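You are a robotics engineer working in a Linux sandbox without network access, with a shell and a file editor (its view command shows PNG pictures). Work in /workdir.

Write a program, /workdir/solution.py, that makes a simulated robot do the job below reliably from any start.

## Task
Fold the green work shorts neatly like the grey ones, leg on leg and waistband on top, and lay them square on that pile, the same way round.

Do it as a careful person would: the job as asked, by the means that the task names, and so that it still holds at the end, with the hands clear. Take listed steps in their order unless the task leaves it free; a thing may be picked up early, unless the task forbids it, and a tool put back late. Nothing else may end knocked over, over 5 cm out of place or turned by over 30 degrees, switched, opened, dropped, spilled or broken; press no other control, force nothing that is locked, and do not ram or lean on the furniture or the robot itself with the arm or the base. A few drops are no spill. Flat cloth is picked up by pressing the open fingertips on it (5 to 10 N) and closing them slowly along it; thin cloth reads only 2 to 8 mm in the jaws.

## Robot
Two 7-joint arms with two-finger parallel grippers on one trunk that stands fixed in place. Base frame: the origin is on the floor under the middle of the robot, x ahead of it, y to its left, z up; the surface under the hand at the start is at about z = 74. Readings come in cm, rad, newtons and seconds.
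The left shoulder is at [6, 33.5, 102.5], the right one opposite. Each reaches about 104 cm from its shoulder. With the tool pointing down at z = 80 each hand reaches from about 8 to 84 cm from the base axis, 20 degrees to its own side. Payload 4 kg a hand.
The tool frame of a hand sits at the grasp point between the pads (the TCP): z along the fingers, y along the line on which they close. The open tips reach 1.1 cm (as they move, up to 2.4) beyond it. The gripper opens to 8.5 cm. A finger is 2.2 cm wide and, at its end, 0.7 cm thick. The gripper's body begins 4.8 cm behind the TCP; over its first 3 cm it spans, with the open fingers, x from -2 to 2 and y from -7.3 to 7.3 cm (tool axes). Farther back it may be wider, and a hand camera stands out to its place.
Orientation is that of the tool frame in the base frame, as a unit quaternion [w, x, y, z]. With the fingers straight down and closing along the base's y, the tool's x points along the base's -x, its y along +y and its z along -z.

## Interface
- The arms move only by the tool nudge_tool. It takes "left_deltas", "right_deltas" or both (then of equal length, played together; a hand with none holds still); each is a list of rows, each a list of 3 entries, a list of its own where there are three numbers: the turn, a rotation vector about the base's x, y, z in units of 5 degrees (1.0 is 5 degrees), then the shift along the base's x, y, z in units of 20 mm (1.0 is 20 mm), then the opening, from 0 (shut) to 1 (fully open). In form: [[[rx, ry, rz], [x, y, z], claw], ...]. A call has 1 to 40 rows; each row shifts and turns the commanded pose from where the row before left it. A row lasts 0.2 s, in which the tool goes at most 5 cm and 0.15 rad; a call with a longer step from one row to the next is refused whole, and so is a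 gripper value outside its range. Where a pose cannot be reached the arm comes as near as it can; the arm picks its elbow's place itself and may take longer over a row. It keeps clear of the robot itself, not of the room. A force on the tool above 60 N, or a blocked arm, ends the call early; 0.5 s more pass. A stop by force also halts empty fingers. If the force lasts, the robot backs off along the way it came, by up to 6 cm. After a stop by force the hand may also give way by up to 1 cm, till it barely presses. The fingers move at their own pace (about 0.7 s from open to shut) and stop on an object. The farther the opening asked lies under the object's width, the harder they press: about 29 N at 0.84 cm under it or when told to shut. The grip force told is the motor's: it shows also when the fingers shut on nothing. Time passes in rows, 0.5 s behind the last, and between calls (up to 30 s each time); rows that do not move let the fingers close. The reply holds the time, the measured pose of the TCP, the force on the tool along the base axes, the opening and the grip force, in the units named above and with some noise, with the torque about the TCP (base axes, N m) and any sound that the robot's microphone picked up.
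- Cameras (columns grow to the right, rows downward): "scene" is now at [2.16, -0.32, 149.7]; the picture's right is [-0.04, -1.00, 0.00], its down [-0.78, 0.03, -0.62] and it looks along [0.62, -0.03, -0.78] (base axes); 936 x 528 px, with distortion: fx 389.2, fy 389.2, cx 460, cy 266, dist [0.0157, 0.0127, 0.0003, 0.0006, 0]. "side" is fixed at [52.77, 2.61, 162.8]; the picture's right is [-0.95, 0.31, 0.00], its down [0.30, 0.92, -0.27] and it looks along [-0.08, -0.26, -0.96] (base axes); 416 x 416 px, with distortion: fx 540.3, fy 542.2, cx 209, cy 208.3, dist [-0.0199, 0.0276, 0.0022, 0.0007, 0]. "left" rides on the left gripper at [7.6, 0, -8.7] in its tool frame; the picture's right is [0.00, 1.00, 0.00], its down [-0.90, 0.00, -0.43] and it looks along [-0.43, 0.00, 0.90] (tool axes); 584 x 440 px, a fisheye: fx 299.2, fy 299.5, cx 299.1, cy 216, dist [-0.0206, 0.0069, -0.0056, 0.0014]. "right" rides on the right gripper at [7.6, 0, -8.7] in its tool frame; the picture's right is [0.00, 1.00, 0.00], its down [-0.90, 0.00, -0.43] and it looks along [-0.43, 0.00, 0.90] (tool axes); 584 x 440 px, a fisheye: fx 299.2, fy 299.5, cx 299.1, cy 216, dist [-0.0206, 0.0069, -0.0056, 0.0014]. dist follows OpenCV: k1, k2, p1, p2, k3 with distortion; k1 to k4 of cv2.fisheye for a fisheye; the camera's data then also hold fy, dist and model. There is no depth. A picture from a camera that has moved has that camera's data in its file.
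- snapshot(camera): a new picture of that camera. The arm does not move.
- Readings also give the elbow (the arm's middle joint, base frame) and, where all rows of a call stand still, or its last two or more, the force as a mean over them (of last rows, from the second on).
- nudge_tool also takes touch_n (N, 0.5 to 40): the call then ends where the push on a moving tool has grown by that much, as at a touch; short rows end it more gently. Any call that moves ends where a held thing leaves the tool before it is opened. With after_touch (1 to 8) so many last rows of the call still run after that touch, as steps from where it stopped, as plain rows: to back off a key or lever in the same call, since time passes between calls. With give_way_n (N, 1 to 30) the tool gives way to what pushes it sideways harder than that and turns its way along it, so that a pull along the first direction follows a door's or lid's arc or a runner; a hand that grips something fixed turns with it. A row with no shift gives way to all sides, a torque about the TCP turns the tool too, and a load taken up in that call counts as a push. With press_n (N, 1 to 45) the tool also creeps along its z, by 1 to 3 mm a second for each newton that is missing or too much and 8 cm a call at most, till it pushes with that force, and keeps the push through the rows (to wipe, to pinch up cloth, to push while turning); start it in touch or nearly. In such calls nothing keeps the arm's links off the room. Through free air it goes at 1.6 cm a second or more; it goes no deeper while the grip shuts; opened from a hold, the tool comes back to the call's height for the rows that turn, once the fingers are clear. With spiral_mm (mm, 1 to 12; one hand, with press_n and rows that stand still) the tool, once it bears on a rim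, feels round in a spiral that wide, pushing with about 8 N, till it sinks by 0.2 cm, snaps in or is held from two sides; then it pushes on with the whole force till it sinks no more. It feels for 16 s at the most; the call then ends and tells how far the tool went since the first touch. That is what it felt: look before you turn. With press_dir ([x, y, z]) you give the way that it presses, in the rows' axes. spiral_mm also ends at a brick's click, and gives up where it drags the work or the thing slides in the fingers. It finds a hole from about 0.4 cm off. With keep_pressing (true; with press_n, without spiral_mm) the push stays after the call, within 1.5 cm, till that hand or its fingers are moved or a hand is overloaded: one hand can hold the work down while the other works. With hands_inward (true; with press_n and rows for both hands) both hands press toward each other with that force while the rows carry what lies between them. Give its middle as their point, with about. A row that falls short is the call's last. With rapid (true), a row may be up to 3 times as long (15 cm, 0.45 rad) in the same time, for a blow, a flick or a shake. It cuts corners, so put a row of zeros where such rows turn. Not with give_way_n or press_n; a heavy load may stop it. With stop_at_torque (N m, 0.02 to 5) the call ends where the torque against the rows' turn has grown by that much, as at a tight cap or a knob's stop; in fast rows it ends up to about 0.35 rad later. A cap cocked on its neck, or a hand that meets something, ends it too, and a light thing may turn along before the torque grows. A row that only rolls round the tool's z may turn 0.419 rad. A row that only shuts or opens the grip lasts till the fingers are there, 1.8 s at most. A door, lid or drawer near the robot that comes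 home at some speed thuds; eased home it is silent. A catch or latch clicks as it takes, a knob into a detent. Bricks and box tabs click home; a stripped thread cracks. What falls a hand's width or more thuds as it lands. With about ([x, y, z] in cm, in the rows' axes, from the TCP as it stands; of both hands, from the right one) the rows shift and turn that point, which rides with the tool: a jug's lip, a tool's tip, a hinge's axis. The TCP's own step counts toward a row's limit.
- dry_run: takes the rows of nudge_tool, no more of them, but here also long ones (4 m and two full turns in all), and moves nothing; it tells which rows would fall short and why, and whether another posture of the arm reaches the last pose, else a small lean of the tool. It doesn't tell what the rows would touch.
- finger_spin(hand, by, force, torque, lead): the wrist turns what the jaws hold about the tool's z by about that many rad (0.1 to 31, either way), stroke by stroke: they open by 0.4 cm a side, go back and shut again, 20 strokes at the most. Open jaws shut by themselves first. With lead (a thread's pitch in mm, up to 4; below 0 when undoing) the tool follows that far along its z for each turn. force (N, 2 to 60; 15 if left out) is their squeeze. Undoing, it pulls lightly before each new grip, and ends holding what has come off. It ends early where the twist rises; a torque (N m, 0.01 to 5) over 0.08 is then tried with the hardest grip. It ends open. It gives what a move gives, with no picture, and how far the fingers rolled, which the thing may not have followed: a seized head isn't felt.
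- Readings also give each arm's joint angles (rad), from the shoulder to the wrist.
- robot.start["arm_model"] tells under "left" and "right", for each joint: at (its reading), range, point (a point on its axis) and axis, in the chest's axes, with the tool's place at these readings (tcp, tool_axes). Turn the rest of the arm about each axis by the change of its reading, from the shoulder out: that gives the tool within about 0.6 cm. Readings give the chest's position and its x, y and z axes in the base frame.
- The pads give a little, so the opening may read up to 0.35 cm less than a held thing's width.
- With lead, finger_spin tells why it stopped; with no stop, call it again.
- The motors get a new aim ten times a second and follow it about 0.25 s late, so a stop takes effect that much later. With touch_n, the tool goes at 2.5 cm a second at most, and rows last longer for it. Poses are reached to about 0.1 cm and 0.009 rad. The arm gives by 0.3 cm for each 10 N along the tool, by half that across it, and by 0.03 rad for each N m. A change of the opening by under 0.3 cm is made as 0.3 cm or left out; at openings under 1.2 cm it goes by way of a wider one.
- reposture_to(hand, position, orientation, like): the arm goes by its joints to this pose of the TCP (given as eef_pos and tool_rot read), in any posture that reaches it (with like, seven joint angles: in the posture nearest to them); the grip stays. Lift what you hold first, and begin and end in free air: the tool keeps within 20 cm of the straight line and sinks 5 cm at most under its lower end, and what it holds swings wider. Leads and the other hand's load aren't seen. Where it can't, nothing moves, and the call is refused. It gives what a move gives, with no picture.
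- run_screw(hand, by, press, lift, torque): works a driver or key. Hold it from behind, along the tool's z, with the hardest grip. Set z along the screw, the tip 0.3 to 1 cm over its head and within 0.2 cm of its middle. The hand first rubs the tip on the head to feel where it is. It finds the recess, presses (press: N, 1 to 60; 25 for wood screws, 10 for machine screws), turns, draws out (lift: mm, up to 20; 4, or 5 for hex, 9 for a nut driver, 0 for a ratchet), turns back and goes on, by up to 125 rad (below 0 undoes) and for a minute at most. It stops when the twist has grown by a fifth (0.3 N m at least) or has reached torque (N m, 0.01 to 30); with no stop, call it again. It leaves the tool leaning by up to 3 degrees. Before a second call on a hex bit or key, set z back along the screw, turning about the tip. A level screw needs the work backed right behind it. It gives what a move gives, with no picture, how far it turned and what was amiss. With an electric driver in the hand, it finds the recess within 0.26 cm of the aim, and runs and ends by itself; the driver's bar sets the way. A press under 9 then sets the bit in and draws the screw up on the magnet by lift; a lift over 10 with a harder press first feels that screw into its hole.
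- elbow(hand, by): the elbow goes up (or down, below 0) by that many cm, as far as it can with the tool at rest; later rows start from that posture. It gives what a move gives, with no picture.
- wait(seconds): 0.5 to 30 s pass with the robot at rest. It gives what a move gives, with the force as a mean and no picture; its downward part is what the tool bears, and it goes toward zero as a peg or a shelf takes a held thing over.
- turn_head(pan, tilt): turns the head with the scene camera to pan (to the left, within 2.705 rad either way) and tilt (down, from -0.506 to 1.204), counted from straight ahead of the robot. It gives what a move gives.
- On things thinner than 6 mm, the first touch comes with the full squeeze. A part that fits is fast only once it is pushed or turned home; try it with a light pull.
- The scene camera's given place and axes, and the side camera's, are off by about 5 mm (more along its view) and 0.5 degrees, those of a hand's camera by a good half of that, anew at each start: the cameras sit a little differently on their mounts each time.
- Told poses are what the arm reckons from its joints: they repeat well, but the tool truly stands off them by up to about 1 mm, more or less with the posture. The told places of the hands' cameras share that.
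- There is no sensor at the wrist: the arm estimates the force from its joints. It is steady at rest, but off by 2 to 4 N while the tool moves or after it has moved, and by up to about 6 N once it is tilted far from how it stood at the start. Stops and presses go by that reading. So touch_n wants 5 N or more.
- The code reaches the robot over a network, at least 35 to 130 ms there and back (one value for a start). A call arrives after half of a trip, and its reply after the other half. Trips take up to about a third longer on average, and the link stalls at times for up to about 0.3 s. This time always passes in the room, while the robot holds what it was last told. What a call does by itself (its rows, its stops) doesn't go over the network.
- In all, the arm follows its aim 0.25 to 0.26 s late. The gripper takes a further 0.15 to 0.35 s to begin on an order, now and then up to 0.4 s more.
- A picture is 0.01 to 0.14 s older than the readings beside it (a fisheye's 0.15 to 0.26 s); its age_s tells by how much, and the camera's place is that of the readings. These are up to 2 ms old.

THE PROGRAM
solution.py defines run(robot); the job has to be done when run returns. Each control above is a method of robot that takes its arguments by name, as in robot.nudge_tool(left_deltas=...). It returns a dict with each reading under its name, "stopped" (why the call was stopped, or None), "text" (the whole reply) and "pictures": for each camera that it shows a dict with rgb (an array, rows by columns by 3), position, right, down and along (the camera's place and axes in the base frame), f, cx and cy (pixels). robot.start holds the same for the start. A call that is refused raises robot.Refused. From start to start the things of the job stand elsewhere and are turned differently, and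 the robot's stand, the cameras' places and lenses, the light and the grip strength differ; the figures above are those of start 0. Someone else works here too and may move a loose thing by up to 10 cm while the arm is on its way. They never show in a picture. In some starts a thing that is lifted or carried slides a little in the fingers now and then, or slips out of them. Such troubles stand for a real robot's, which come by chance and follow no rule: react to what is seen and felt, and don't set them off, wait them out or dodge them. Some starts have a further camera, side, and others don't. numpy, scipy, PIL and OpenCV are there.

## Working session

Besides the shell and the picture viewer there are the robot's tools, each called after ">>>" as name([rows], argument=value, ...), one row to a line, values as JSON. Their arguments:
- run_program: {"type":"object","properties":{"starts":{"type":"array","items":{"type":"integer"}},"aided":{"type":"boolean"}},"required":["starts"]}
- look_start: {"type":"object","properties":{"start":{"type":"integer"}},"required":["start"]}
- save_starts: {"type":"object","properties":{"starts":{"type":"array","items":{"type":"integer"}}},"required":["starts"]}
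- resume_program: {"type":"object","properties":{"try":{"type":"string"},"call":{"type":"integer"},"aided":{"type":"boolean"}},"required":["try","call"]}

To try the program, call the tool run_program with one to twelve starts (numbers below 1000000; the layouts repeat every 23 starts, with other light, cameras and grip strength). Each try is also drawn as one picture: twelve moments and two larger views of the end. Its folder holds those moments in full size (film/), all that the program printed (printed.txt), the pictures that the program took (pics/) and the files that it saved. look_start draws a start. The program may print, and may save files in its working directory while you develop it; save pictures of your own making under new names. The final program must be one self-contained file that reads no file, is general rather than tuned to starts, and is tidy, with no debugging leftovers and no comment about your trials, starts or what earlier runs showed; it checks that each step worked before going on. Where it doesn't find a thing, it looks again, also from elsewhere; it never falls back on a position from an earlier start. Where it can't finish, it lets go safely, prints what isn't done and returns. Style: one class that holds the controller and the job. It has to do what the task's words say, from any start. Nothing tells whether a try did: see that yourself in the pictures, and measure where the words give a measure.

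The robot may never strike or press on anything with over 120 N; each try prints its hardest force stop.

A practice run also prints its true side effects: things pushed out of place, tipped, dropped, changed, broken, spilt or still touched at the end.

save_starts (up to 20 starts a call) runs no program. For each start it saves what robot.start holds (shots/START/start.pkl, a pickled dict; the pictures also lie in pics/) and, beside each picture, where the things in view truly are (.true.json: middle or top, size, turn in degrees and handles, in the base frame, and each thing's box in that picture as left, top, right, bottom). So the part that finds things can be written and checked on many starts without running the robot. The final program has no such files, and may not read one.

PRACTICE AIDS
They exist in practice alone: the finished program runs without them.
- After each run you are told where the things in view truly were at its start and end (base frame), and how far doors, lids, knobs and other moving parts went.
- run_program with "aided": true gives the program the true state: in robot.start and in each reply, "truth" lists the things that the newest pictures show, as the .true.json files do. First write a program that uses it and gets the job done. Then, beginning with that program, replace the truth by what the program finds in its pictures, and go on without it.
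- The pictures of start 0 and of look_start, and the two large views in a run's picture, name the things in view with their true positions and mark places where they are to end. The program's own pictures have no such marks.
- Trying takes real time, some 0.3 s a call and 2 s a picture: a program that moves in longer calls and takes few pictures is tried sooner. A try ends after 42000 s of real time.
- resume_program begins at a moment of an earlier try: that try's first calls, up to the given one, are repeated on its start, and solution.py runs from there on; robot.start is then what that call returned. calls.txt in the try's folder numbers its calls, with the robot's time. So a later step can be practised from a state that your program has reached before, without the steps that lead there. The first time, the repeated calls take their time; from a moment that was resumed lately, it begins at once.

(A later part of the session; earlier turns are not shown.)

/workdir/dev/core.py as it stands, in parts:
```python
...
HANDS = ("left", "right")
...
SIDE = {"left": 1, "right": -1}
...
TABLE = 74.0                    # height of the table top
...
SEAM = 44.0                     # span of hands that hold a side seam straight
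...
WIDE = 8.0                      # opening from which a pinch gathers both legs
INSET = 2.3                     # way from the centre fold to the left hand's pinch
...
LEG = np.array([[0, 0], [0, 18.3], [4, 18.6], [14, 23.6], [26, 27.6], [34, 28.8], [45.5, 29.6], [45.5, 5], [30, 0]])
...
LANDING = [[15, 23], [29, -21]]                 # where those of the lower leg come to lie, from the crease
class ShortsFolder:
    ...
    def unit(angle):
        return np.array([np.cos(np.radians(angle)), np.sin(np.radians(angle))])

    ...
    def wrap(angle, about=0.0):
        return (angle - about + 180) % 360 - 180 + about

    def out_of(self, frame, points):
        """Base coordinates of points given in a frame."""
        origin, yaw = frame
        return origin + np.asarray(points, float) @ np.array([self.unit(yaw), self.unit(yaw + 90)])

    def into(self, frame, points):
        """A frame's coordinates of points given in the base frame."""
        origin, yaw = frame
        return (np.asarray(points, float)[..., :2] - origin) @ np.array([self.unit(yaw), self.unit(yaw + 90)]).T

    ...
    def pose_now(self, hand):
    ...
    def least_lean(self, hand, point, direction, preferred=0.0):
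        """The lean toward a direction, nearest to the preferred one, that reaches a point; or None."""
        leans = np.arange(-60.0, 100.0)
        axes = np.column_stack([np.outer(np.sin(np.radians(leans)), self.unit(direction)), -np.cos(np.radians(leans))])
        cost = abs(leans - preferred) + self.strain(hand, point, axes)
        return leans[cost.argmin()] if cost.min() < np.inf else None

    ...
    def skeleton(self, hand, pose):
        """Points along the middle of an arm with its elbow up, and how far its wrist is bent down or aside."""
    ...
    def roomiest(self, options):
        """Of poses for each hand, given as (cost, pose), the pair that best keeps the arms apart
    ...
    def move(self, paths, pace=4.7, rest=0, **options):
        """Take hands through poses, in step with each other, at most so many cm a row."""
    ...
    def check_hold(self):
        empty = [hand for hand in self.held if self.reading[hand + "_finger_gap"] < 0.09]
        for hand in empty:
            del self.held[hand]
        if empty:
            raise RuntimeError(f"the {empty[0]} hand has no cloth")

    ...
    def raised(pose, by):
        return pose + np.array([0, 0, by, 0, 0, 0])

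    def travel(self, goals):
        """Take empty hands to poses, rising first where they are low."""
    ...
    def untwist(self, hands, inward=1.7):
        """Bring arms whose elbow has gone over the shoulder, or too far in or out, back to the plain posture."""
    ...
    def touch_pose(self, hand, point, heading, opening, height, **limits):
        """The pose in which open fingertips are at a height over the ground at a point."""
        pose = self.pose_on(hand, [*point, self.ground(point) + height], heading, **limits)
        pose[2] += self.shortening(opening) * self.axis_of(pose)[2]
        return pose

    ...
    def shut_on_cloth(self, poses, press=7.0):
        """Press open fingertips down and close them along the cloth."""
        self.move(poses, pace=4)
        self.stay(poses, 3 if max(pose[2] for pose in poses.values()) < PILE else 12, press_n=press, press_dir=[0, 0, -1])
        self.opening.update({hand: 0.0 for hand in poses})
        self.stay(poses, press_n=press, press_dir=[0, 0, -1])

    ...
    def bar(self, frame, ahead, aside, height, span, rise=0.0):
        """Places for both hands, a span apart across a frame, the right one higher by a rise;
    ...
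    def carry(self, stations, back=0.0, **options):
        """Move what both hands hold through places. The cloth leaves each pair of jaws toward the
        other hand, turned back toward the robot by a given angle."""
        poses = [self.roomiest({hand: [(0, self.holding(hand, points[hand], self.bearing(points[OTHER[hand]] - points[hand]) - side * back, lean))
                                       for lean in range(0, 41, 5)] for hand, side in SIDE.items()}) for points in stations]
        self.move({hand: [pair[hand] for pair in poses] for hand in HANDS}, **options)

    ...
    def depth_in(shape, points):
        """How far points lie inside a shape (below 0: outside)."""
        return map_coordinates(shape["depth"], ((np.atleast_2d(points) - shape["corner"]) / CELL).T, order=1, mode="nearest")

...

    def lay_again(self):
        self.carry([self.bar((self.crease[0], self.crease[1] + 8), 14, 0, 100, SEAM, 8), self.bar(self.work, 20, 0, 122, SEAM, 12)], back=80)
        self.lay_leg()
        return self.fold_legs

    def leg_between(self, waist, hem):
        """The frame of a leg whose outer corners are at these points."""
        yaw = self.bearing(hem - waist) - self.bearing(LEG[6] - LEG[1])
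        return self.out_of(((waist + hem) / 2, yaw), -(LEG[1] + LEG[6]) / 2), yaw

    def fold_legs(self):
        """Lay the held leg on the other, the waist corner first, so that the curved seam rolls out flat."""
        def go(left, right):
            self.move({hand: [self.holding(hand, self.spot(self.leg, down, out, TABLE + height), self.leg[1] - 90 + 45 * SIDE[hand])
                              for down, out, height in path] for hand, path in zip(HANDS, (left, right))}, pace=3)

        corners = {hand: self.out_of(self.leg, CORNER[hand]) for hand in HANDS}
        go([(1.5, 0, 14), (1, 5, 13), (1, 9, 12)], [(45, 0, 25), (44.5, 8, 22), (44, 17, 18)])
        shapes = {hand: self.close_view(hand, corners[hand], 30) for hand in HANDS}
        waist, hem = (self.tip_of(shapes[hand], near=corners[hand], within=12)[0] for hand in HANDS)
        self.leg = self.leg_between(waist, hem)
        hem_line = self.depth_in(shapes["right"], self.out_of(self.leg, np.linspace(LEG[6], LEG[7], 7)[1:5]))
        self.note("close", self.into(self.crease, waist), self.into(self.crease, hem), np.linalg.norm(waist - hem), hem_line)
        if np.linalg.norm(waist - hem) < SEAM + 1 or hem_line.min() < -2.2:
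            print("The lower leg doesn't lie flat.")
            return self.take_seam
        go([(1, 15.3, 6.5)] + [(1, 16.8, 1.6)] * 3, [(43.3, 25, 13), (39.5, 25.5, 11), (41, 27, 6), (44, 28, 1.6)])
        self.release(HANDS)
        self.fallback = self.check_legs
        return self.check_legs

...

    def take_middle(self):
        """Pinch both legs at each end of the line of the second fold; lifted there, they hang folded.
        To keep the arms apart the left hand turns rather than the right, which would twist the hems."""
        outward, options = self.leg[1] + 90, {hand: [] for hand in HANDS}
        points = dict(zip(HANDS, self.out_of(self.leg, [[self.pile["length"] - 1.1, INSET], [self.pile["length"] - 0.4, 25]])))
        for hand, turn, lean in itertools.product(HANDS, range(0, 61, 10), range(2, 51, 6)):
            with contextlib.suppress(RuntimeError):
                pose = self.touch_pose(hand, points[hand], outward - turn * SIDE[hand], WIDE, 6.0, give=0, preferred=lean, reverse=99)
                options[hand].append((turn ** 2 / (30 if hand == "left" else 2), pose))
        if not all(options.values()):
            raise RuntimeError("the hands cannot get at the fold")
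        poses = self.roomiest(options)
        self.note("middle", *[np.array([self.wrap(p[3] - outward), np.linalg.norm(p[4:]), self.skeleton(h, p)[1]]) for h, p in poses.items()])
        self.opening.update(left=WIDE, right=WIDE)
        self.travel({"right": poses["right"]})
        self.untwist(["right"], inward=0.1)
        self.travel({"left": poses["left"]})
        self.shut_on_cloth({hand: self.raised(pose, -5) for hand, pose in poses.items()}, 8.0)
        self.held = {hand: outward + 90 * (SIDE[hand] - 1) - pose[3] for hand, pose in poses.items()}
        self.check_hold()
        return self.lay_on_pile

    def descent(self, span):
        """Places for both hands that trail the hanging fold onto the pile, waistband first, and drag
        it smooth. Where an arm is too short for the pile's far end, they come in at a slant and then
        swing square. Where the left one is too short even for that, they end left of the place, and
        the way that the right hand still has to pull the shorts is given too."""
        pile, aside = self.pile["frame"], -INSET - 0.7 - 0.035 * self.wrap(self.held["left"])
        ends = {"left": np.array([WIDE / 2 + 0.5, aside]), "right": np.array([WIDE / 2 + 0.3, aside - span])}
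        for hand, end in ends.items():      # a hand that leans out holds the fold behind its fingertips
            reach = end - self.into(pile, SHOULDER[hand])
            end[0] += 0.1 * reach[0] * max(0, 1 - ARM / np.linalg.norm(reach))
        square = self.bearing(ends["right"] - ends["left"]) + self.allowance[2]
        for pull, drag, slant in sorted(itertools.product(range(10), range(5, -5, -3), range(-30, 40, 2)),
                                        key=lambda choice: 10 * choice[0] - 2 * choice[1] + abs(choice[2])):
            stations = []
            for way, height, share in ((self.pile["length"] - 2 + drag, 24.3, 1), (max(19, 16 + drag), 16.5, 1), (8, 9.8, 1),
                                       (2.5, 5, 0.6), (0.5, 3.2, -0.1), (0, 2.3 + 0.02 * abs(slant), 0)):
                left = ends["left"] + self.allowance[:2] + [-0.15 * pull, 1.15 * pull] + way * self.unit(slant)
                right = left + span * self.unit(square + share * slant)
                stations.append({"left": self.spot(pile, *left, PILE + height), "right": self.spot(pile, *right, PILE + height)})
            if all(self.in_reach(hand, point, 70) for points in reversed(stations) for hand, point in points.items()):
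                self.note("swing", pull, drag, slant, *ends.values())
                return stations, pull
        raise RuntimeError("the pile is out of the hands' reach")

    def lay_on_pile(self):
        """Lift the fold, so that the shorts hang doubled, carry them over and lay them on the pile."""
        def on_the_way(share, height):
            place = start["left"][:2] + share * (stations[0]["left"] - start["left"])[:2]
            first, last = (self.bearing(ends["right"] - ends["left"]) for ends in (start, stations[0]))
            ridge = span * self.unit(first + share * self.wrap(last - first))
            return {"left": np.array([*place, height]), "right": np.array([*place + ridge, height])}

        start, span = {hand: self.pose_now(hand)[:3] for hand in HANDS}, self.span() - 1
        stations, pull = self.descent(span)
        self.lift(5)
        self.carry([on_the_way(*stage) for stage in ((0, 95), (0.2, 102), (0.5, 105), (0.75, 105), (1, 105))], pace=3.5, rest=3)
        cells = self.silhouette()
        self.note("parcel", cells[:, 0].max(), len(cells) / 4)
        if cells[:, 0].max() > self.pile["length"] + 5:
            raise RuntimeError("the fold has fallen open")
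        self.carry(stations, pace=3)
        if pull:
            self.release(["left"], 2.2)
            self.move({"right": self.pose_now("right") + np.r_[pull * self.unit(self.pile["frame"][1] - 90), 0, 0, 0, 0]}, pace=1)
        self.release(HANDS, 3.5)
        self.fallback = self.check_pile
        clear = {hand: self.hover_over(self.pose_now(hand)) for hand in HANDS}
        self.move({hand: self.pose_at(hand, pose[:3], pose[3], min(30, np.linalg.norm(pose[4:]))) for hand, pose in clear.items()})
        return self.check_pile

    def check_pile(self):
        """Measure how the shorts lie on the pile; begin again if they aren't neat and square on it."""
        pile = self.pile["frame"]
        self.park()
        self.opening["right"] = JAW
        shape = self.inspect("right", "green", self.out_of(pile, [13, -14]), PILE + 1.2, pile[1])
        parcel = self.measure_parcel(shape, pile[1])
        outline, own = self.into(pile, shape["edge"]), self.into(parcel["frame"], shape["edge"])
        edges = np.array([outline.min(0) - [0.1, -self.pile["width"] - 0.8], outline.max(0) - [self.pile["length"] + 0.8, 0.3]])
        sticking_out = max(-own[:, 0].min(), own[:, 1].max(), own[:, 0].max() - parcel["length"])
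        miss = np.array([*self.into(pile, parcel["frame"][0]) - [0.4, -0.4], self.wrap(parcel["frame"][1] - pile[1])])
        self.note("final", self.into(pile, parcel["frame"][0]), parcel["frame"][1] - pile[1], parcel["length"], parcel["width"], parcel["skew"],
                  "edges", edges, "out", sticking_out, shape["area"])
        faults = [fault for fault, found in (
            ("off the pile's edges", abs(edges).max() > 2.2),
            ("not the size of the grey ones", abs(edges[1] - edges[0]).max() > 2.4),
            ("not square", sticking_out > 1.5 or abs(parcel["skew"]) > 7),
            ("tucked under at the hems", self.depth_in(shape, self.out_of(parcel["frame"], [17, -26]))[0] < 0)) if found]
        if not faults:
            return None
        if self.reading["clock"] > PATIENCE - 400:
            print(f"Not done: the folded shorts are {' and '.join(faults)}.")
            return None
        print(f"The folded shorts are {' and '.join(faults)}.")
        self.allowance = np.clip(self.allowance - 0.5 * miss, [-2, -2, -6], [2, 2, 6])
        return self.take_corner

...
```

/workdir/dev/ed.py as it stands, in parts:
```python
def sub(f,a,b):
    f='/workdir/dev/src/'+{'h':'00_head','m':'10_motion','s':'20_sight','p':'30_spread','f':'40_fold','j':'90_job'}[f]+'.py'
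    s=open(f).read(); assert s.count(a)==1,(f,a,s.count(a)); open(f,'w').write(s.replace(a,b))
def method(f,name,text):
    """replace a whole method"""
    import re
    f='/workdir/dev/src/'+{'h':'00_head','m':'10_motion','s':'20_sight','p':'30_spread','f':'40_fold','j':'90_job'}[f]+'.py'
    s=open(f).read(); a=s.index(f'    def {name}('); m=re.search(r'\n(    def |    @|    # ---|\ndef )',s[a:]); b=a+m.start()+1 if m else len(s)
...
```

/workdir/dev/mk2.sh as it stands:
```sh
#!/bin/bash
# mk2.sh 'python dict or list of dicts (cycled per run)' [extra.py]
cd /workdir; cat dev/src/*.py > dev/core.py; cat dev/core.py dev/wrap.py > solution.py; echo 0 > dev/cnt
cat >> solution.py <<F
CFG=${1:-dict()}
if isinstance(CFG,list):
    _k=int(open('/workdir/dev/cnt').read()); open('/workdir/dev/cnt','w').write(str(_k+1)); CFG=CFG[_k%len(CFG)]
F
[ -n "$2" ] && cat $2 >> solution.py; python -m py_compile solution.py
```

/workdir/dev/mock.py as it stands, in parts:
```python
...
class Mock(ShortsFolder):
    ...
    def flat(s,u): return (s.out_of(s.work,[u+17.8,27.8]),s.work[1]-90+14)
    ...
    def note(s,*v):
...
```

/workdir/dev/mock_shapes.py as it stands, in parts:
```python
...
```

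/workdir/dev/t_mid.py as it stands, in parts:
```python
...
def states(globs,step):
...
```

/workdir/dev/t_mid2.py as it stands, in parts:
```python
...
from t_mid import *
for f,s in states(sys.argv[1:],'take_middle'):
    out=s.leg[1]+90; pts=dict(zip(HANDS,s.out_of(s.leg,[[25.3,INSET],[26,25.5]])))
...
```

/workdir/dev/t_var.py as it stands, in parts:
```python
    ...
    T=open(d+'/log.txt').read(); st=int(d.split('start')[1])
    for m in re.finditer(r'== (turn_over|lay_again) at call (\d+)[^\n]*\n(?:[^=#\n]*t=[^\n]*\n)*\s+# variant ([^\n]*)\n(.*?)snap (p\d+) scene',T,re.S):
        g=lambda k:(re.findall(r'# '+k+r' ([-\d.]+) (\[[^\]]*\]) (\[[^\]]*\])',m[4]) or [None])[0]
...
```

```bash
cd /workdir/dev; cp -r src src_v7; cat > z.py <<'E'
from ed import *
method('f','lay_leg','''
    def lay_leg(self, tilt=0.0, swing=False):
        """Held by one side seam, the shorts hang open: carry or swing the lower leg out and trail it on
        the table until it lies flat. Raising the hem first makes the waistband hang straight; holding
        the waist higher by a tilt keeps the inner corner of the hem from turning under."""
        def at(way, aside, slant, height, rise):
            return self.bar((self.out_of(runway, [way, aside]), self.crease[1] - slant), 0, 0, height, SEAM, rise)

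        runway, far = self.runway(self.crease)
        top = at(min(far - 1, 48) if swing else far - 1, -0.85 * tilt, 28, 138 - 0.2 * tilt, 2 - 1.2 * tilt)
        reach = self.into(runway, (top["left"] + top["right"]) / 2)[0]
        way = min(48, reach + 4) if swing else far - 2
        out = [top, at(way, -0.85 * tilt, 28, 129, -tilt), at(min(34, way - 4) if swing else 0.7 * far, -0.75 * tilt, 28, 121, -tilt)]
        home = [at(18, 2 - 0.4 * tilt, 18, 106, 4 - 0.5 * tilt), self.bar(self.crease, -9, 0, TABLE + 20, SEAM, 10)]
        if swing:
            self.carry([at(reach - 16, -0.4 * tilt, 14, 137, -tilt)], back=80, rest=6)
            self.carry(out, back=80, pace=[7.6, 4.7, 4.7], rapid=True)
            self.carry(home, back=80)
        else:
            self.carry([self.bar(self.work, 22, -0.5 * tilt, 137, SEAM, 15 - 2.5 * tilt)], back=80, rest=4)
            self.carry(out + home, back=80)
        self.leg = self.leg_between(*self.out_of(self.crease, LANDING))
''')
method('f','lay_again','''
    def lay_again(self):
        """Lay the lower leg for good, with a swing where the arms are short; a further try goes the other way."""
        far = self.runway(self.crease)[1]
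        swing = (far < 50) == (self.tries["lay_again"] % 2 == 1)
        self.carry([self.bar((self.crease[0], self.crease[1] + 8), 14, 0, 100, SEAM, 8), self.bar(self.work, 20, 0, 122, SEAM, 12)], back=80)
        self.lay_leg(8 if swing else np.clip(far - 41, 0, 10), swing)
        return self.fold_legs
''')
sub('f','''        hem_line = self.depth_in(shapes["right"], self.out_of(self.leg, np.linspace(LEG[6], LEG[7], 7)[1:5]))
        self.note("close", self.into(self.crease, waist), self.into(self.crease, hem), np.linalg.norm(waist - hem), hem_line)
        if np.linalg.norm(waist - hem) < SEAM + 1 or hem_line.min() < -2.2:
''','''        missing = cKDTree(shapes["right"]["cover"]).query(self.out_of(self.leg, np.linspace(LEG[6], LEG[7], 7)[1:5]))[0].max()
        self.note("close", self.into(self.crease, waist), self.into(self.crease, hem), np.linalg.norm(waist - hem), missing)
        if np.linalg.norm(waist - hem) < SEAM + 1 or missing > 1.5 + 0.7 * self.tries["fold_legs"]:
''')
method('f','take_middle','''
    def take_middle(self):
        """Pinch both legs at each end of the line of the second fold; lifted there, they hang folded.
        The left hand turns to keep the arms apart. A turn of the right one would twist the hems, so
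        where more room is needed, it pinches first and then leans out of the way."""
        def pinch(hands):
            self.shut_on_cloth({hand: self.raised(poses[hand], -5) for hand in hands}, 8.0)
            self.held.update({hand: outward + 90 * (SIDE[hand] - 1) - poses[hand][3] for hand in hands})
            self.check_hold()

        outward, options = self.leg[1] + 90, {hand: [] for hand in HANDS}
        points = dict(zip(HANDS, self.out_of(self.leg, [[self.pile["length"] - 1.7, INSET], [self.pile["length"] - 0.8, 25.5]])))
        for hand, turn, lean in itertools.product(HANDS, range(0, 61, 10), range(2, 51, 6)):
            with contextlib.suppress(RuntimeError):
                pose = self.touch_pose(hand, points[hand], outward - turn * SIDE[hand], WIDE, 6.0, give=0, preferred=lean, reverse=99)
                options[hand].append((turn ** 2 / (30 if hand == "left" else 2), pose))
        if not all(options.values()):
            raise RuntimeError("the hands cannot get at the fold")
        poses = self.roomiest(options)
        self.note("middle", *[np.array([self.wrap(p[3] - outward), np.linalg.norm(p[4:]), self.skeleton(h, p)[1]]) for h, p in poses.items()])
        crowded = self.wrap(poses["right"][3] - outward) > 15
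        if crowded:
            poses["right"] = min(options["right"], key=lambda option: option[0])[1]
        self.opening.update(left=WIDE, right=WIDE)
        self.travel({"right": poses["right"]})
        self.untwist(["right"], inward=0.1)
        if crowded:
            pinch(["right"])
            self.lean_aside("right", outward + np.arange(35, 0, -5))
        self.travel({"left": poses["left"]})
        pinch(["left"] if crowded else HANDS)
        return self.lay_on_pile

    def lean_aside(self, hand, directions):
        """Raise a hand a little and lean it toward the first of some directions that its arm allows."""
        pose = self.raised(self.pose_now(hand), 3)
        for direction in directions:
            lean = self.least_lean(hand, pose[:3], direction)
            if lean is not None and lean < 63:
                self.move({hand: [pose, np.r_[pose[:4], lean * self.unit(direction)]]})
                return
''')
sub('f','''-INSET - 0.7 - 0.035''','''-INSET - 0.9 - 0.035''')
sub('f','''np.array([WIDE / 2 + 0.5, aside]), "right": np.array([WIDE / 2 + 0.3, aside - span])''','''np.array([WIDE / 2 - 0.3, aside]), "right": np.array([WIDE / 2 - 0.5, aside - span])''')
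sub('f','''        start, span = {hand: self.pose_now(hand)[:3] for hand in HANDS}, self.span() - 1
        stations, pull = self.descent(span)
''','''        start = {hand: self.pose_now(hand)[:3] for hand in HANDS}
        span = np.linalg.norm((start["left"] - start["right"])[:2]) - 1
        stations, pull = self.descent(span + 0.7)
''')
sub('f','''outline.min(0) - [0.1, -self.pile["width"] - 0.8], outline.max(0) - [self.pile["length"] + 0.8, 0.3]''','''outline.min(0) - [-0.2, -self.pile["width"] - 1.1], outline.max(0) - [self.pile["length"] + 0.6, 0.2]''')
sub('f','''- [0.4, -0.4], self.wrap''','''- [0.3, -0.6], self.wrap''')
sub('f','''abs(edges).max() > 2.2''','''abs(edges).max() > 2''')
sub('f','''abs(edges[1] - edges[0]).max() > 2.4''','''abs(edges[1] - edges[0]).max() > 2''')
E
python z.py; cd ..; bash dev/mk2.sh "dict(fails=4,until=330)"; time python dev/mock.py 2>&1 | cut -c1-250; python dev/t_box.py '076*' '074*' | cut -c1-100
```

```text
0 t=139 check_pile [4, 25, 40] [0, 5, 0]
1 t=139 check_pile [4, 25, 40] [0, 5, 0] take_middle.gap=15
2 t=141 check_pile [4, 25, 40] [0, 5, 12] take_middle.gap=13 lay_on_pile.gap=14
3 t=138 check_pile [4, 25, 40] [0, 5, 0] lay_on_pile.gap=15
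4 t=139 check_pile [4, 25, 40] [0, 5, 0]
5 t=139 check_pile [1, 45, 26] [0, -4, 0] take_middle.l.steep=88 take_middle.gap=11 lay_on_pile.gap=11
6 t=137 check_pile [4, 25, 40] [0, 5, 0]
7 t=139 check_pile [4, 25, 40] [0, 5, 0]
8 t=147 check_pile [4, 25, 40] [5, 5, 34] take_middle.gap=15 lay_on_pile.gap=15 lay_on_pile.l.bend=10
9 t=140 check_pile [4, 25, 40] [0, 5, 0] lay_on_pile.gap=15
10 t=141 check_pile [4, 25, 40] [0, 5, 14]
11 t=138 check_pile [4, 25, 40] [0, 5, 0] lay_on_pile.gap=15
12 t=139 check_pile [4, 25, 40] [0, 5, 0] lay_on_pile.gap=14
13 t=139 check_pile [4, 25, 40] [0, 5, 0]
14 t=140 check_pile [4, 25, 40] [0, 5, 0] turn_over.r.steep=90 lay_again.r.steep=88 take_middle.gap=14 lay_on_pile.gap=15
15 t=137 check_pile [4, 25, 40] [0, 5, 0]
16 t=138 check_pile [4, 25, 40] [0, 5, 0] stretch.l.steep=90 lay_again.l.steep=88 lay_again.r.wall=12
17 t=136 check_pile [4, 25, 40] [0, 5, 0]
18 t=139 check_pile [-2, 45, 40] [0, 2, 0] stretch.l.steep=91 take_middle.l.steep=91 take_middle.gap=14 lay_on_pile.gap=14
19 t=141 check_pile [4, 25, 40] [0, 5, 26] take_middle.gap=13 lay_on_pile.gap=15
20 t=140 check_pile [4, 25, 40] [0, 5, 18] take_middle.gap=13 lay_on_pile.gap=14
21 t=140 check_pile [4, 25, 40] [0, 5, 18] lay_again.r.steep=88 take_middle.gap=14 lay_on_pile.gap=15
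22 t=140 check_pile [4, 25, 40] [0, 5, 24] survey.r.steep=103 take_middle.gap=13 lay_on_pile.gap=15
074_123 L 26.5 W 29.5 near -2.0 far 25.3 left 2.5 right -28.4 | hems [ 19.3 -28. ] [ 17.7 -28.6] wai
074_26 L 26.9 W 29.8 near 0.3 far 29.1 left 1.0 right -29.6 | hems [ 21.2 -29.6] [ 17.7 -30.3] waist
074_30 L 26.4 W 29.4 near 0.9 far 29.0 left -0.2 right -30.7 | hems [ 21.6 -29.7] [ 19.1 -31.4] wais
074_36 L 26.6 W 29.6 near 0.1 far 29.0 left -0.2 right -28.7 | hems [ 16.5 -27.9] [ 21.9 -28.1] wais
074_37 L 27.4 W 30.4 near 0.2 far 30.0 left 0.2 right -29.8 | hems [ 21.3 -29.4] [ 16.6 -28. ] waist
074_55 L 26.6 W 29.6 near 0.1 far 28.5 left -1.0 right -31.4 | hems [ 18.5 -29.9] [ 20.6 -31.2] wais
074_56 L 26.9 W 29.8 near 1.2 far 29.6 left -0.5 right -29.1 | hems [ 24.3 -27.8] [ 20.1 -28.1] wais
076_23 L 26.6 W 29.5 near 0.6 far 28.2 left -0.1 right -30.0 | hems [ 22.1 -30.2] [ 17.8 -29.4] wais
076_26 L 26.9 W 29.8 near 1.0 far 30.0 left 1.0 right -28.0 | hems [ 22.7 -28.3] [ 16.8 -26.8] waist
076_29 L 26.6 W 29.6 near 0.4 far 29.2 left 0.7 right -28.6 | hems [ 17.8 -27.9] [ 21.5 -28.1] waist
076_55 L 26.7 W 29.6 near -0.4 far 28.1 left -1.3 right -30.5 | hems [ 21.8 -30.1] [ 17.2 -29.3] wai
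076_56 L 26.8 W 29.7 near 0.4 far 28.5 left 0.0 right -30.6 | hems [ 22.2 -30.7] [ 18.3 -30.4] waist
076_90 L 26.8 W 29.8 near 0.4 far 29.3 left 1.8 right -29.3 | hems [ 18.7 -30.1] [ 22.4 -29.1] waist
076_97 L 27.0 W 29.9 near 1.0 far 30.1 left 1.1 right -30.8 | hems [ 14.6 -30.3] [ 20.8 -23.4] waist
real	0m22.456s
user	0m22.534s
sys	0m0.168s
```

```bash
cd /workdir; for f in $(grep -l -E "# swing [1-9] " runs/0[67]*/log.txt); do echo $f; grep -h -E "# (swing|final|middle)" $f | cut -c1-200; done; diff <(grep -n "pull" dev/src_v5/40_fold.py) <(grep -n pull dev/src/40_fold.py) | cut -c1-200
```

```text
runs/064_start22/log.txt
   # middle -50.0 50.0 19.9
   # swing 8 [3.5, -2.8]
   # final [1.1, 2.9] -1.4 25.0 29.8 0.5 edges [[0.4, 2.4], [-1.2, 2.7]] out 1.0 721.8
runs/065_start21/log.txt
   # middle [-30.0, 14.0, 59.5] [20.0, 14.0, 33.2]
   # swing 2 [3.1, -3.2]
   # final [-1.3, 1.1] -1.1 28.5 29.6 -4.0 edges [[-2.3, 1.4], [-0.2, 0.8]] out 1.0 721.4
runs/066_start12/log.txt
   # middle [-10.0, 26.0, 39.4] [0.0, 20.0, 38.3]
   # swing 5 0 [4.0, -2.9]
   # final [0.2, 0.1] 1.3 26.0 30.8 -4.3 edges [[0.0, -0.4], [-0.2, 0.7]] out 0.7 706.7
runs/066_start15/log.txt
   # middle [0.0, 32.0, 37.0] [0.0, 0.0, 76.6]
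   # swing 5 0 [4.0, -2.7]
   # final [0.1, 0.1] 2.3 25.9 28.8 -1.3 edges [[-0.2, 1.9], [-0.4, 1.1]] out 0.7 694.8
runs/066_start16/log.txt
   # middle [0.0, 32.0, 32.7] [0.0, 2.0, 78.1]
   # swing 5 0 [4.0, -2.7]
   # final [0.7, -0.2] 1.3 27.6 29.9 -2.5 edges [[-0.0, 0.3], [1.1, 0.2]] out 0.9 716.0
runs/066_start18/log.txt
   # middle [-20.0, 32.0, 30.3] [30.0, 34.0, 49.3]
   # swing 2 0 [4.0, -3.1]
   # final [-0.2, 1.0] 0.0 27.9 29.9 -3.4 edges [[-0.5, 1.0], [1.2, 1.0]] out 1.3 706.3
runs/066_start40/log.txt
   # middle [0.0, 32.0, 35.1] [0.0, 0.0, 77.0]
   # swing 5 0 [4.0, -2.7]
   # final [0.6, 0.4] 0.4 26.0 31.5 -6.3 edges [[-0.2, -1.0], [0.3, 1.0]] out 1.1 719.8
runs/073_start100/log.txt
   # middle [-60.0, 32.0, 31.9] [0.0, 8.0, 38.0]
   # swing 7 -4 48 [4.9, -5.1]
   # final [-4.0, -0.2] 9.4 25.0 30.7 1.5 edges [[-4.6, 1.5], [-3.7, 2.8]] out 1.0 692.4
runs/074_start123/log.txt
   # middle [-60.0, 32.0, 31.9] [0.0, 8.0, 38.2]
   # swing 5 5 34 [5.9, -5.1] [4.3, -26.3]
   # final [-2.1, 0.6] 3.6 25.9 29.9 -2.2 edges [[-2.1, 1.9], [-2.0, 2.2]] out 0.4 694.5
0a1,8
> 137:        the way that the right hand still has to pull the shorts is given too."""
> 144:        for pull, drag, slant in sorted(itertools.product(range(10), range(5, -5, -3), range(-30, 40, 2)),
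> 149:                left = ends["left"] + self.allowance[:2] + [-0.15 * pull, 1.15 * pull] + way * self.unit(slant)
> 153:                self.note("swing", pull, drag, slant, *ends.values())
> 154:                return stations, pull
> 167:        stations, pull = self.descent(span + 0.7)
> 175:        if pull:
> 177:            self.move({"right": self.pose_now("right") + np.r_[pull * self.unit(self.pile["frame"][1] - 90), 0, 0, 0, 0]}, pace=1)
```

```bash
cd /workdir/dev; cat > z.py <<'E'
from ed import *
sub('f','[-0.15 * pull, 1.15 * pull]','[0.1 * pull, pull]')
E
python z.py; cd ..; bash dev/mk2.sh "dict(fails=4,until=330)"; python dev/mock.py 8 19 22 | cut -c1-250; cat > dev/t_mid3.py <<'E'
import sys; sys.path.insert(0,'/workdir/dev')
from t_mid import *
for f,s in states(sys.argv[1:],'lay_on_pile'):
    s.note=lambda *v: print(f,v)
    s.descent(s.span()-.3)
E
python dev/t_mid3.py 074_start123 073_start100 076_start97
```

```text
8 t=147 check_pile [4, 25, 40] [6, 5, 34] take_middle.gap=15 lay_on_pile.gap=15 lay_on_pile.l.bend=7
19 t=141 check_pile [4, 25, 40] [0, 5, 26] take_middle.gap=13 lay_on_pile.gap=15
22 t=140 check_pile [4, 25, 40] [0, 5, 24] survey.r.steep=103 take_middle.gap=13 lay_on_pile.gap=15
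runs/073_start100/ck135.pkl ('swing', 7, 5, 34, array([ 5.10495516, -5.3       ]), array([  3.5       , -26.76503565]))
runs/074_start123/ck82.pkl ('swing', 7, 5, 34, array([ 5.11711956, -5.3       ]), array([  3.5       , -27.20072153]))
runs/076_start97/ck182.pkl ('swing', 0, -4, -2, array([ 3.82804661, -3.55      ]), array([  4.41099416, -25.52158129]))
```

>>> run_program(starts=[120,110,146,111,113,114,125,117,112,121,109,118], aided=true)

```text
start 120: the program ran to its end; ended at 341 s after 169 calls; force stops 0; side effects: none; picture: runs/077_start120/film.png
truly, at the start (base frame, cm): green shorts middle [62.2, 38.5, 77.3], its own corners (two of the hem, then the upper outer ends) [[57.3, 37.9, 74.1], [61.6, 26.9, 74.1], [72.4, 29.1, 74.4], [70.1, 44.1, 74.3]], the middle of its top edge [66.7, 31.9, 74.1], 18% lying open; notched end middle [35.9, 70.8, 82.5], turned -57.0 degrees; plain end middle [33.3, 74.8, 82.5], turned -57.0 degrees
truly, at the end (base frame, cm): green shorts middle [60.6, 27.7, 74.9], its own corners (two of the hem, then the upper outer ends) [[85.0, 17.4, 74.2], [83.7, 16.1, 77.1], [52.9, 48.6, 75.9], [52.8, 48.6, 74.7]], the middle of its top edge [37.9, 41.2, 75.6], 45% lying open; folded grey shorts middle [89.1, -4.3, 74.8], turned -59.0 degrees; folded grey shorts middle [90.6, -3.6, 76.4], turned -55.0 degrees
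Setback: the right hand has no cloth.
The legs don't lie evenly on each other.
Setback: a move fell 2 cm short (None).
Setback: a move fell 3 cm short (None).

start 110: the program ran to its end; ended at 204 s after 92 calls; force stops 0; side effects: none; picture: runs/077_start110/film.png
truly, at the start (base frame, cm): green shorts middle [62.0, 29.3, 77.3], its own corners (two of the hem, then the upper outer ends) [[57.5, 27.6, 74.1], [64.2, 18.0, 74.1], [74.2, 22.7, 74.4], [68.4, 36.6, 74.3]], the middle of its top edge [67.9, 24.0, 74.1], 19% lying open; notched end middle [28.4, 57.5, 82.5], turned -55.0 degrees; plain end middle [25.6, 61.4, 82.5], turned -55.0 degrees; sample box middle [43.3, 68.5, 82.6], turned -55.0 degrees
truly, at the end (base frame, cm): green shorts middle [83.6, -11.8, 78.4], its own corners (two of the hem, then the upper outer ends) [[100.2, -20.4, 77.9], [95.4, -21.4, 77.6], [98.7, -6.6, 80.0], [98.5, -7.2, 77.8]], the middle of its top edge [87.8, 7.5, 78.3], 30% lying open; notched end middle [28.4, 57.5, 82.5], turned -55.0 degrees; plain end middle [25.6, 61.4, 82.5], turned -55.0 degrees; folded grey shorts middle [85.4, -12.4, 76.4], turned -54.0 degrees; folded grey shorts middle [84.7, -14.7, 74.8], turned -56.0 degrees; sample box middle [43.3, 68.5, 82.6], turned -55.0 degrees

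start 146: the program ran to its end; ended at 332 s after 183 calls; force stops 0; side effects: ws shorts is still touched; picture: runs/077_start146/film.png
truly, at the start (base frame, cm): green shorts middle [58.7, -36.0, 77.3], its own corners (two of the hem, then the upper outer ends) [[54.4, -33.7, 74.1], [51.7, -45.2, 74.1], [61.8, -49.5, 74.4], [68.3, -35.9, 74.3]], the middle of its top edge [58.6, -43.9, 74.1], 19% lying open; notched end middle [51.7, 8.8, 82.5], turned -99.0 degrees; plain end middle [52.5, 13.5, 82.5], turned -99.0 degrees; sample box middle [70.0, 6.2, 82.6], turned -99.0 degrees; folded grey shorts middle [43.5, -81.0, 76.4], turned -98.0 degrees; folded grey shorts middle [41.4, -82.2, 74.8], turned -101.0 degrees; plywood back middle [56.8, 31.2, 81.1], turned -99.0 degrees
truly, at the end (base frame, cm): green shorts middle [40.5, -38.0, 80.2], its own corners (two of the hem, then the upper outer ends) [[64.3, -55.2, 74.1], [34.3, -61.1, 99.4], [26.2, -19.3, 88.8], [51.0, -15.5, 74.1]], the middle of its top edge [38.4, -16.4, 75.8], 48% lying open; folded grey shorts middle [43.5, -81.0, 76.4], turned -98.0 degrees; folded grey shorts middle [41.4, -82.2, 74.8], turned -101.0 degrees; notched end middle [51.7, 8.8, 82.5], turned -99.0 degrees; plain end middle [52.5, 13.5, 82.5], turned -99.0 degrees

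start 111: the program ran to its end; ended at 201 s after 95 calls; force stops 0; side effects: none; picture: runs/077_start111/film.png
truly, at the start (base frame, cm): green shorts middle [51.5, -25.6, 77.3], its own corners (two of the hem, then the upper outer ends) [[47.5, -22.9, 74.1], [43.6, -34.0, 74.1], [53.2, -39.4, 74.4], [61.1, -26.5, 74.3]], the middle of its top edge [50.7, -33.5, 74.1], 18% lying open; notched end middle [53.6, 15.2, 82.5], turned -104.0 degrees; folded grey shorts middle [38.1, -73.6, 76.4], turned -103.0 degrees; folded grey shorts middle [35.9, -74.6, 74.8], turned -105.0 degrees; plain end middle [54.8, 19.9, 82.5], turned -104.0 degrees; sample box middle [71.7, 11.1, 82.6], turned -104.0 degrees
truly, at the end (base frame, cm): green shorts middle [36.6, -72.8, 78.3], its own corners (two of the hem, then the upper outer ends) [[40.7, -89.8, 78.7], [36.5, -87.3, 77.3], [49.4, -80.8, 79.7], [48.5, -82.7, 77.9]], the middle of its top edge [54.1, -64.9, 77.8], 30% lying open; notched end middle [53.6, 15.2, 82.5], turned -104.0 degrees; plain end middle [54.8, 19.9, 82.5], turned -104.0 degrees; folded grey shorts middle [38.1, -73.6, 76.4], turned -103.0 degrees; folded grey shorts middle [35.9, -74.6, 74.8], turned -105.0 degrees; sample box middle [71.7, 11.1, 82.6], turned -104.0 degrees; plywood back middle [60.6, 37.1, 81.1], turned -104.0 degrees

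start 113: the program ran to its end; ended at 198 s after 92 calls; force stops 0; side effects: none; picture: runs/077_start113/film.png
truly, at the start (base frame, cm): green shorts middle [59.9, -25.5, 77.3], its own corners (two of the hem, then the upper outer ends) [[55.4, -23.5, 74.1], [53.5, -35.1, 74.1], [63.8, -38.8, 74.4], [69.5, -24.8, 74.3]], the middle of its top edge [60.4, -33.4, 74.1], 19% lying open; notched end middle [56.0, 20.7, 82.5], turned -104.0 degrees; folded grey shorts middle [40.5, -68.2, 76.4], turned -103.0 degrees; plain end middle [57.1, 25.3, 82.5], turned -104.0 degrees; folded grey shorts middle [38.3, -69.1, 74.8], turned -105.0 degrees
truly, at the end (base frame, cm): green shorts middle [39.1, -66.5, 78.5], its own corners (two of the hem, then the upper outer ends) [[44.7, -84.2, 77.5], [42.0, -78.6, 77.3], [50.1, -76.2, 78.4], [51.7, -73.5, 77.4]], the middle of its top edge [56.0, -58.0, 78.9], 29% lying open; notched end middle [56.0, 20.7, 82.5], turned -104.0 degrees; plain end middle [57.1, 25.3, 82.5], turned -104.0 degrees; folded grey shorts middle [40.5, -68.2, 76.4], turned -103.0 degrees; folded grey shorts middle [38.3, -69.1, 74.8], turned -105.0 degrees; sample box middle [74.0, 16.6, 82.6], turned -104.0 degrees; plywood back middle [62.9, 42.6, 81.1], turned -104.0 degrees

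start 114: the program ran to its end; ended at 259 s after 121 calls; force stops 0; side effects: none; picture: runs/077_start114/film.png
truly, at the start (base frame, cm): green shorts middle [54.2, -21.8, 77.3], its own corners (two of the hem, then the upper outer ends) [[50.0, -19.4, 74.1], [46.7, -30.7, 74.1], [56.6, -35.5, 74.4], [63.9, -22.2, 74.3]], the middle of its top edge [53.8, -29.8, 74.1], 19% lying open; notched end middle [46.3, 18.2, 82.5], turned -93.0 degrees; plain end middle [46.5, 23.0, 82.5], turned -93.0 degrees; folded grey shorts middle [48.1, -72.0, 76.4], turned -92.0 degrees; folded grey shorts middle [46.2, -73.4, 74.8], turned -94.0 degrees; sample box middle [64.8, 17.7, 82.6], turned -93.0 degrees
truly, at the end (base frame, cm): green shorts middle [47.2, -71.5, 78.3], its own corners (two of the hem, then the upper outer ends) [[53.1, -89.7, 76.0], [52.6, -87.0, 77.3], [61.3, -75.0, 80.2], [60.6, -78.8, 78.2]], the middle of its top edge [62.6, -61.4, 77.3], 30% lying open; notched end middle [46.3, 18.2, 82.5], turned -93.0 degrees; plain end middle [46.5, 23.0, 82.5], turned -93.0 degrees; folded grey shorts middle [48.1, -72.0, 76.4], turned -92.0 degrees; folded grey shorts middle [46.2, -73.4, 74.8], turned -94.0 degrees; sample box middle [64.8, 17.7, 82.6], turned -93.0 degrees
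Setback: the right hand has no cloth.

start 125: the program ran to its end; ended at 195 s after 91 calls; force stops 0; side effects: none; picture: runs/077_start125/film.png
truly, at the start (base frame, cm): green shorts middle [55.3, -11.2, 77.3], its own corners (two of the hem, then the upper outer ends) [[50.5, -11.7, 74.1], [54.6, -22.7, 74.1], [65.4, -20.7, 74.4], [63.3, -5.8, 74.3]], the middle of its top edge [59.7, -17.8, 74.1], 18% lying open; notched end middle [43.8, 29.8, 82.5], turned -78.0 degrees; plain end middle [42.8, 34.5, 82.5], turned -78.0 degrees; sample box middle [61.8, 34.0, 82.6], turned -78.0 degrees
truly, at the end (base frame, cm): green shorts middle [67.1, -56.4, 78.4], its own corners (two of the hem, then the upper outer ends) [[78.9, -69.5, 78.1], [76.9, -68.3, 77.3], [82.2, -57.9, 80.4], [82.1, -59.3, 78.0]], the middle of its top edge [78.7, -41.8, 77.6], 29% lying open; notched end middle [43.8, 29.8, 82.5], turned -78.0 degrees; plain end middle [42.8, 34.5, 82.5], turned -78.0 degrees; folded grey shorts middle [68.6, -56.9, 76.4], turned -77.0 degrees; folded grey shorts middle [67.1, -58.7, 74.8], turned -79.0 degrees; sample box middle [61.8, 34.0, 82.6], turned -78.0 degrees; plywood back middle [40.5, 52.5, 81.1], turned -78.0 degrees

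start 117: the program ran to its end; ended at 332 s after 167 calls; force stops 0; side effects: ws shorts is still touched; picture: runs/077_start117/film.png
truly, at the start (base frame, cm): green shorts middle [47.0, -20.6, 77.3], its own corners (two of the hem, then the upper outer ends) [[43.2, -17.6, 74.1], [38.5, -28.4, 74.1], [47.7, -34.5, 74.4], [56.5, -22.2, 74.3]], the middle of its top edge [45.6, -28.5, 74.1], 19% lying open; notched end middle [40.7, 21.5, 82.5], turned -93.0 degrees; plain end middle [40.9, 26.3, 82.5], turned -93.0 degrees; sample box middle [59.2, 20.9, 82.6], turned -93.0 degrees; folded grey shorts middle [41.9, -68.7, 76.4], turned -92.0 degrees
truly, at the end (base frame, cm): green shorts middle [59.4, -24.9, 113.8], its own corners (two of the hem, then the upper outer ends) [[58.9, -29.5, 75.6], [57.9, -53.0, 135.5], [60.5, -6.5, 135.2], [57.4, -29.1, 108.6]], the middle of its top edge [59.5, -19.9, 124.7], 12% lying open
The lower leg doesn't lie flat.
The lower leg doesn't lie flat.
Setback: the fold has fallen open.

start 112: the program ran to its end; ended at 222 s after 111 calls; force stops 0; side effects: none; picture: runs/077_start112/film.png
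truly, at the start (base frame, cm): green shorts middle [62.0, -21.0, 77.3], its own corners (two of the hem, then the upper outer ends) [[57.9, -18.4, 74.1], [54.2, -29.6, 74.1], [63.8, -34.8, 74.4], [71.6, -21.8, 74.3]], the middle of its top edge [61.2, -29.0, 74.1], 19% lying open; notched end middle [52.5, 25.3, 82.5], turned -96.0 degrees; folded grey shorts middle [49.9, -64.9, 76.4], turned -94.0 degrees; plain end middle [53.0, 30.0, 82.5], turned -96.0 degrees; folded grey shorts middle [47.9, -66.2, 74.8], turned -97.0 degrees; sample box middle [71.0, 23.8, 82.6], turned -96.0 degrees
truly, at the end (base frame, cm): green shorts middle [48.6, -62.8, 78.3], its own corners (two of the hem, then the upper outer ends) [[57.7, -77.8, 78.1], [53.3, -79.7, 77.4], [62.4, -69.0, 80.8], [61.8, -69.0, 78.2]], the middle of its top edge [64.2, -51.9, 78.5], 29% lying open; notched end middle [52.5, 25.3, 82.5], turned -96.0 degrees; plain end middle [53.0, 30.0, 82.5], turned -96.0 degrees; folded grey shorts middle [49.9, -64.9, 76.4], turned -94.0 degrees; folded grey shorts middle [47.9, -66.2, 74.8], turned -97.0 degrees; sample box middle [71.0, 23.8, 82.6], turned -96.0 degrees; plywood back middle [56.3, 47.9, 81.1], turned -96.0 degrees
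Setback: the right hand has no cloth.

start 121: the program ran to its end; ended at 174 s after 93 calls; force stops 0; side effects: none; picture: runs/077_start121/film.png
truly, at the start (base frame, cm): green shorts middle [62.7, 0.9, 77.3], its own corners (two of the hem, then the upper outer ends) [[58.1, 2.3, 74.1], [57.4, -9.4, 74.1], [68.1, -11.9, 74.4], [72.2, 2.6, 74.3]], the middle of its top edge [64.1, -7.0, 74.1], 19% lying open; folded grey shorts middle [53.4, -44.7, 76.4], turned -100.0 degrees; folded grey shorts middle [51.2, -45.7, 74.8], turned -103.0 degrees; notched end middle [65.3, 44.7, 82.5], turned -102.0 degrees
truly, at the end (base frame, cm): green shorts middle [52.8, -42.6, 78.4], its own corners (two of the hem, then the upper outer ends) [[56.0, -61.7, 77.0], [56.2, -58.5, 77.4], [67.5, -47.9, 79.2], [65.5, -50.9, 78.6]], the middle of its top edge [68.7, -33.4, 77.3], 30% lying open; notched end middle [65.3, 44.7, 82.5], turned -102.0 degrees; folded grey shorts middle [53.4, -44.7, 76.4], turned -100.0 degrees; folded grey shorts middle [51.2, -45.7, 74.8], turned -103.0 degrees; sample box middle [83.5, 41.4, 82.6], turned -102.0 degrees

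start 109: the program ran to its end; ended at 178 s after 89 calls; force stops 0; side effects: none; picture: runs/077_start109/film.png
truly, at the start (base frame, cm): green shorts middle [52.0, -0.2, 77.3], its own corners (two of the hem, then the upper outer ends) [[47.1, -0.4, 74.1], [50.5, -11.7, 74.1], [61.4, -10.3, 74.4], [60.3, 4.8, 74.3]], the middle of its top edge [55.9, -7.1, 74.1], 19% lying open; notched end middle [55.9, 42.5, 82.5], turned -99.0 degrees; plain end middle [56.7, 47.2, 82.5], turned -99.0 degrees; folded grey shorts middle [47.3, -47.3, 76.4], turned -98.0 degrees; folded grey shorts middle [45.2, -48.5, 74.8], turned -101.0 degrees
truly, at the end (base frame, cm): green shorts middle [46.3, -45.7, 78.3], its own corners (two of the hem, then the upper outer ends) [[52.6, -63.2, 78.4], [49.3, -63.6, 78.5], [60.4, -51.5, 80.0], [59.1, -53.0, 78.2]], the middle of its top edge [61.9, -35.0, 77.8], 30% lying open; notched end middle [55.9, 42.5, 82.5], turned -99.0 degrees; folded grey shorts middle [47.3, -47.3, 76.4], turned -98.0 degrees; folded grey shorts middle [45.2, -48.5, 74.8], turned -101.0 degrees; sample box middle [74.2, 39.8, 82.6], turned -99.0 degrees

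start 118: the program ran to its end; ended at 184 s after 90 calls; force stops 0; side effects: none; picture: runs/077_start118/film.png
truly, at the start (base frame, cm): green shorts middle [58.3, -1.3, 77.3], its own corners (two of the hem, then the upper outer ends) [[53.4, -0.6, 74.1], [54.8, -12.3, 74.1], [65.8, -12.9, 74.4], [67.3, 2.1, 74.3]], the middle of its top edge [60.9, -8.8, 74.1], 19% lying open; notched end middle [47.0, 42.3, 82.5], turned -87.0 degrees; folded grey shorts middle [58.1, -47.2, 76.4], turned -86.0 degrees; folded grey shorts middle [56.3, -48.8, 74.8], turned -88.0 degrees; plain end middle [46.7, 47.0, 82.5], turned -87.0 degrees; sample box middle [65.4, 43.7, 82.6], turned -87.0 degrees
truly, at the end (base frame, cm): green shorts middle [56.7, -46.6, 78.3], its own corners (two of the hem, then the upper outer ends) [[66.0, -62.1, 78.4], [63.0, -64.3, 76.8], [71.7, -50.2, 80.0], [70.8, -51.0, 78.2]], the middle of its top edge [69.9, -32.7, 77.8], 30% lying open; notched end middle [47.0, 42.3, 82.5], turned -87.0 degrees; plain end middle [46.7, 47.0, 82.5], turned -87.0 degrees; folded grey shorts middle [58.1, -47.2, 76.4], turned -86.0 degrees; folded grey shorts middle [56.3, -48.8, 74.8], turned -88.0 degrees; sample box middle [65.4, 43.7, 82.6], turned -87.0 degrees; plywood back middle [47.2, 65.2, 81.1], turned -87.0 degrees
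```

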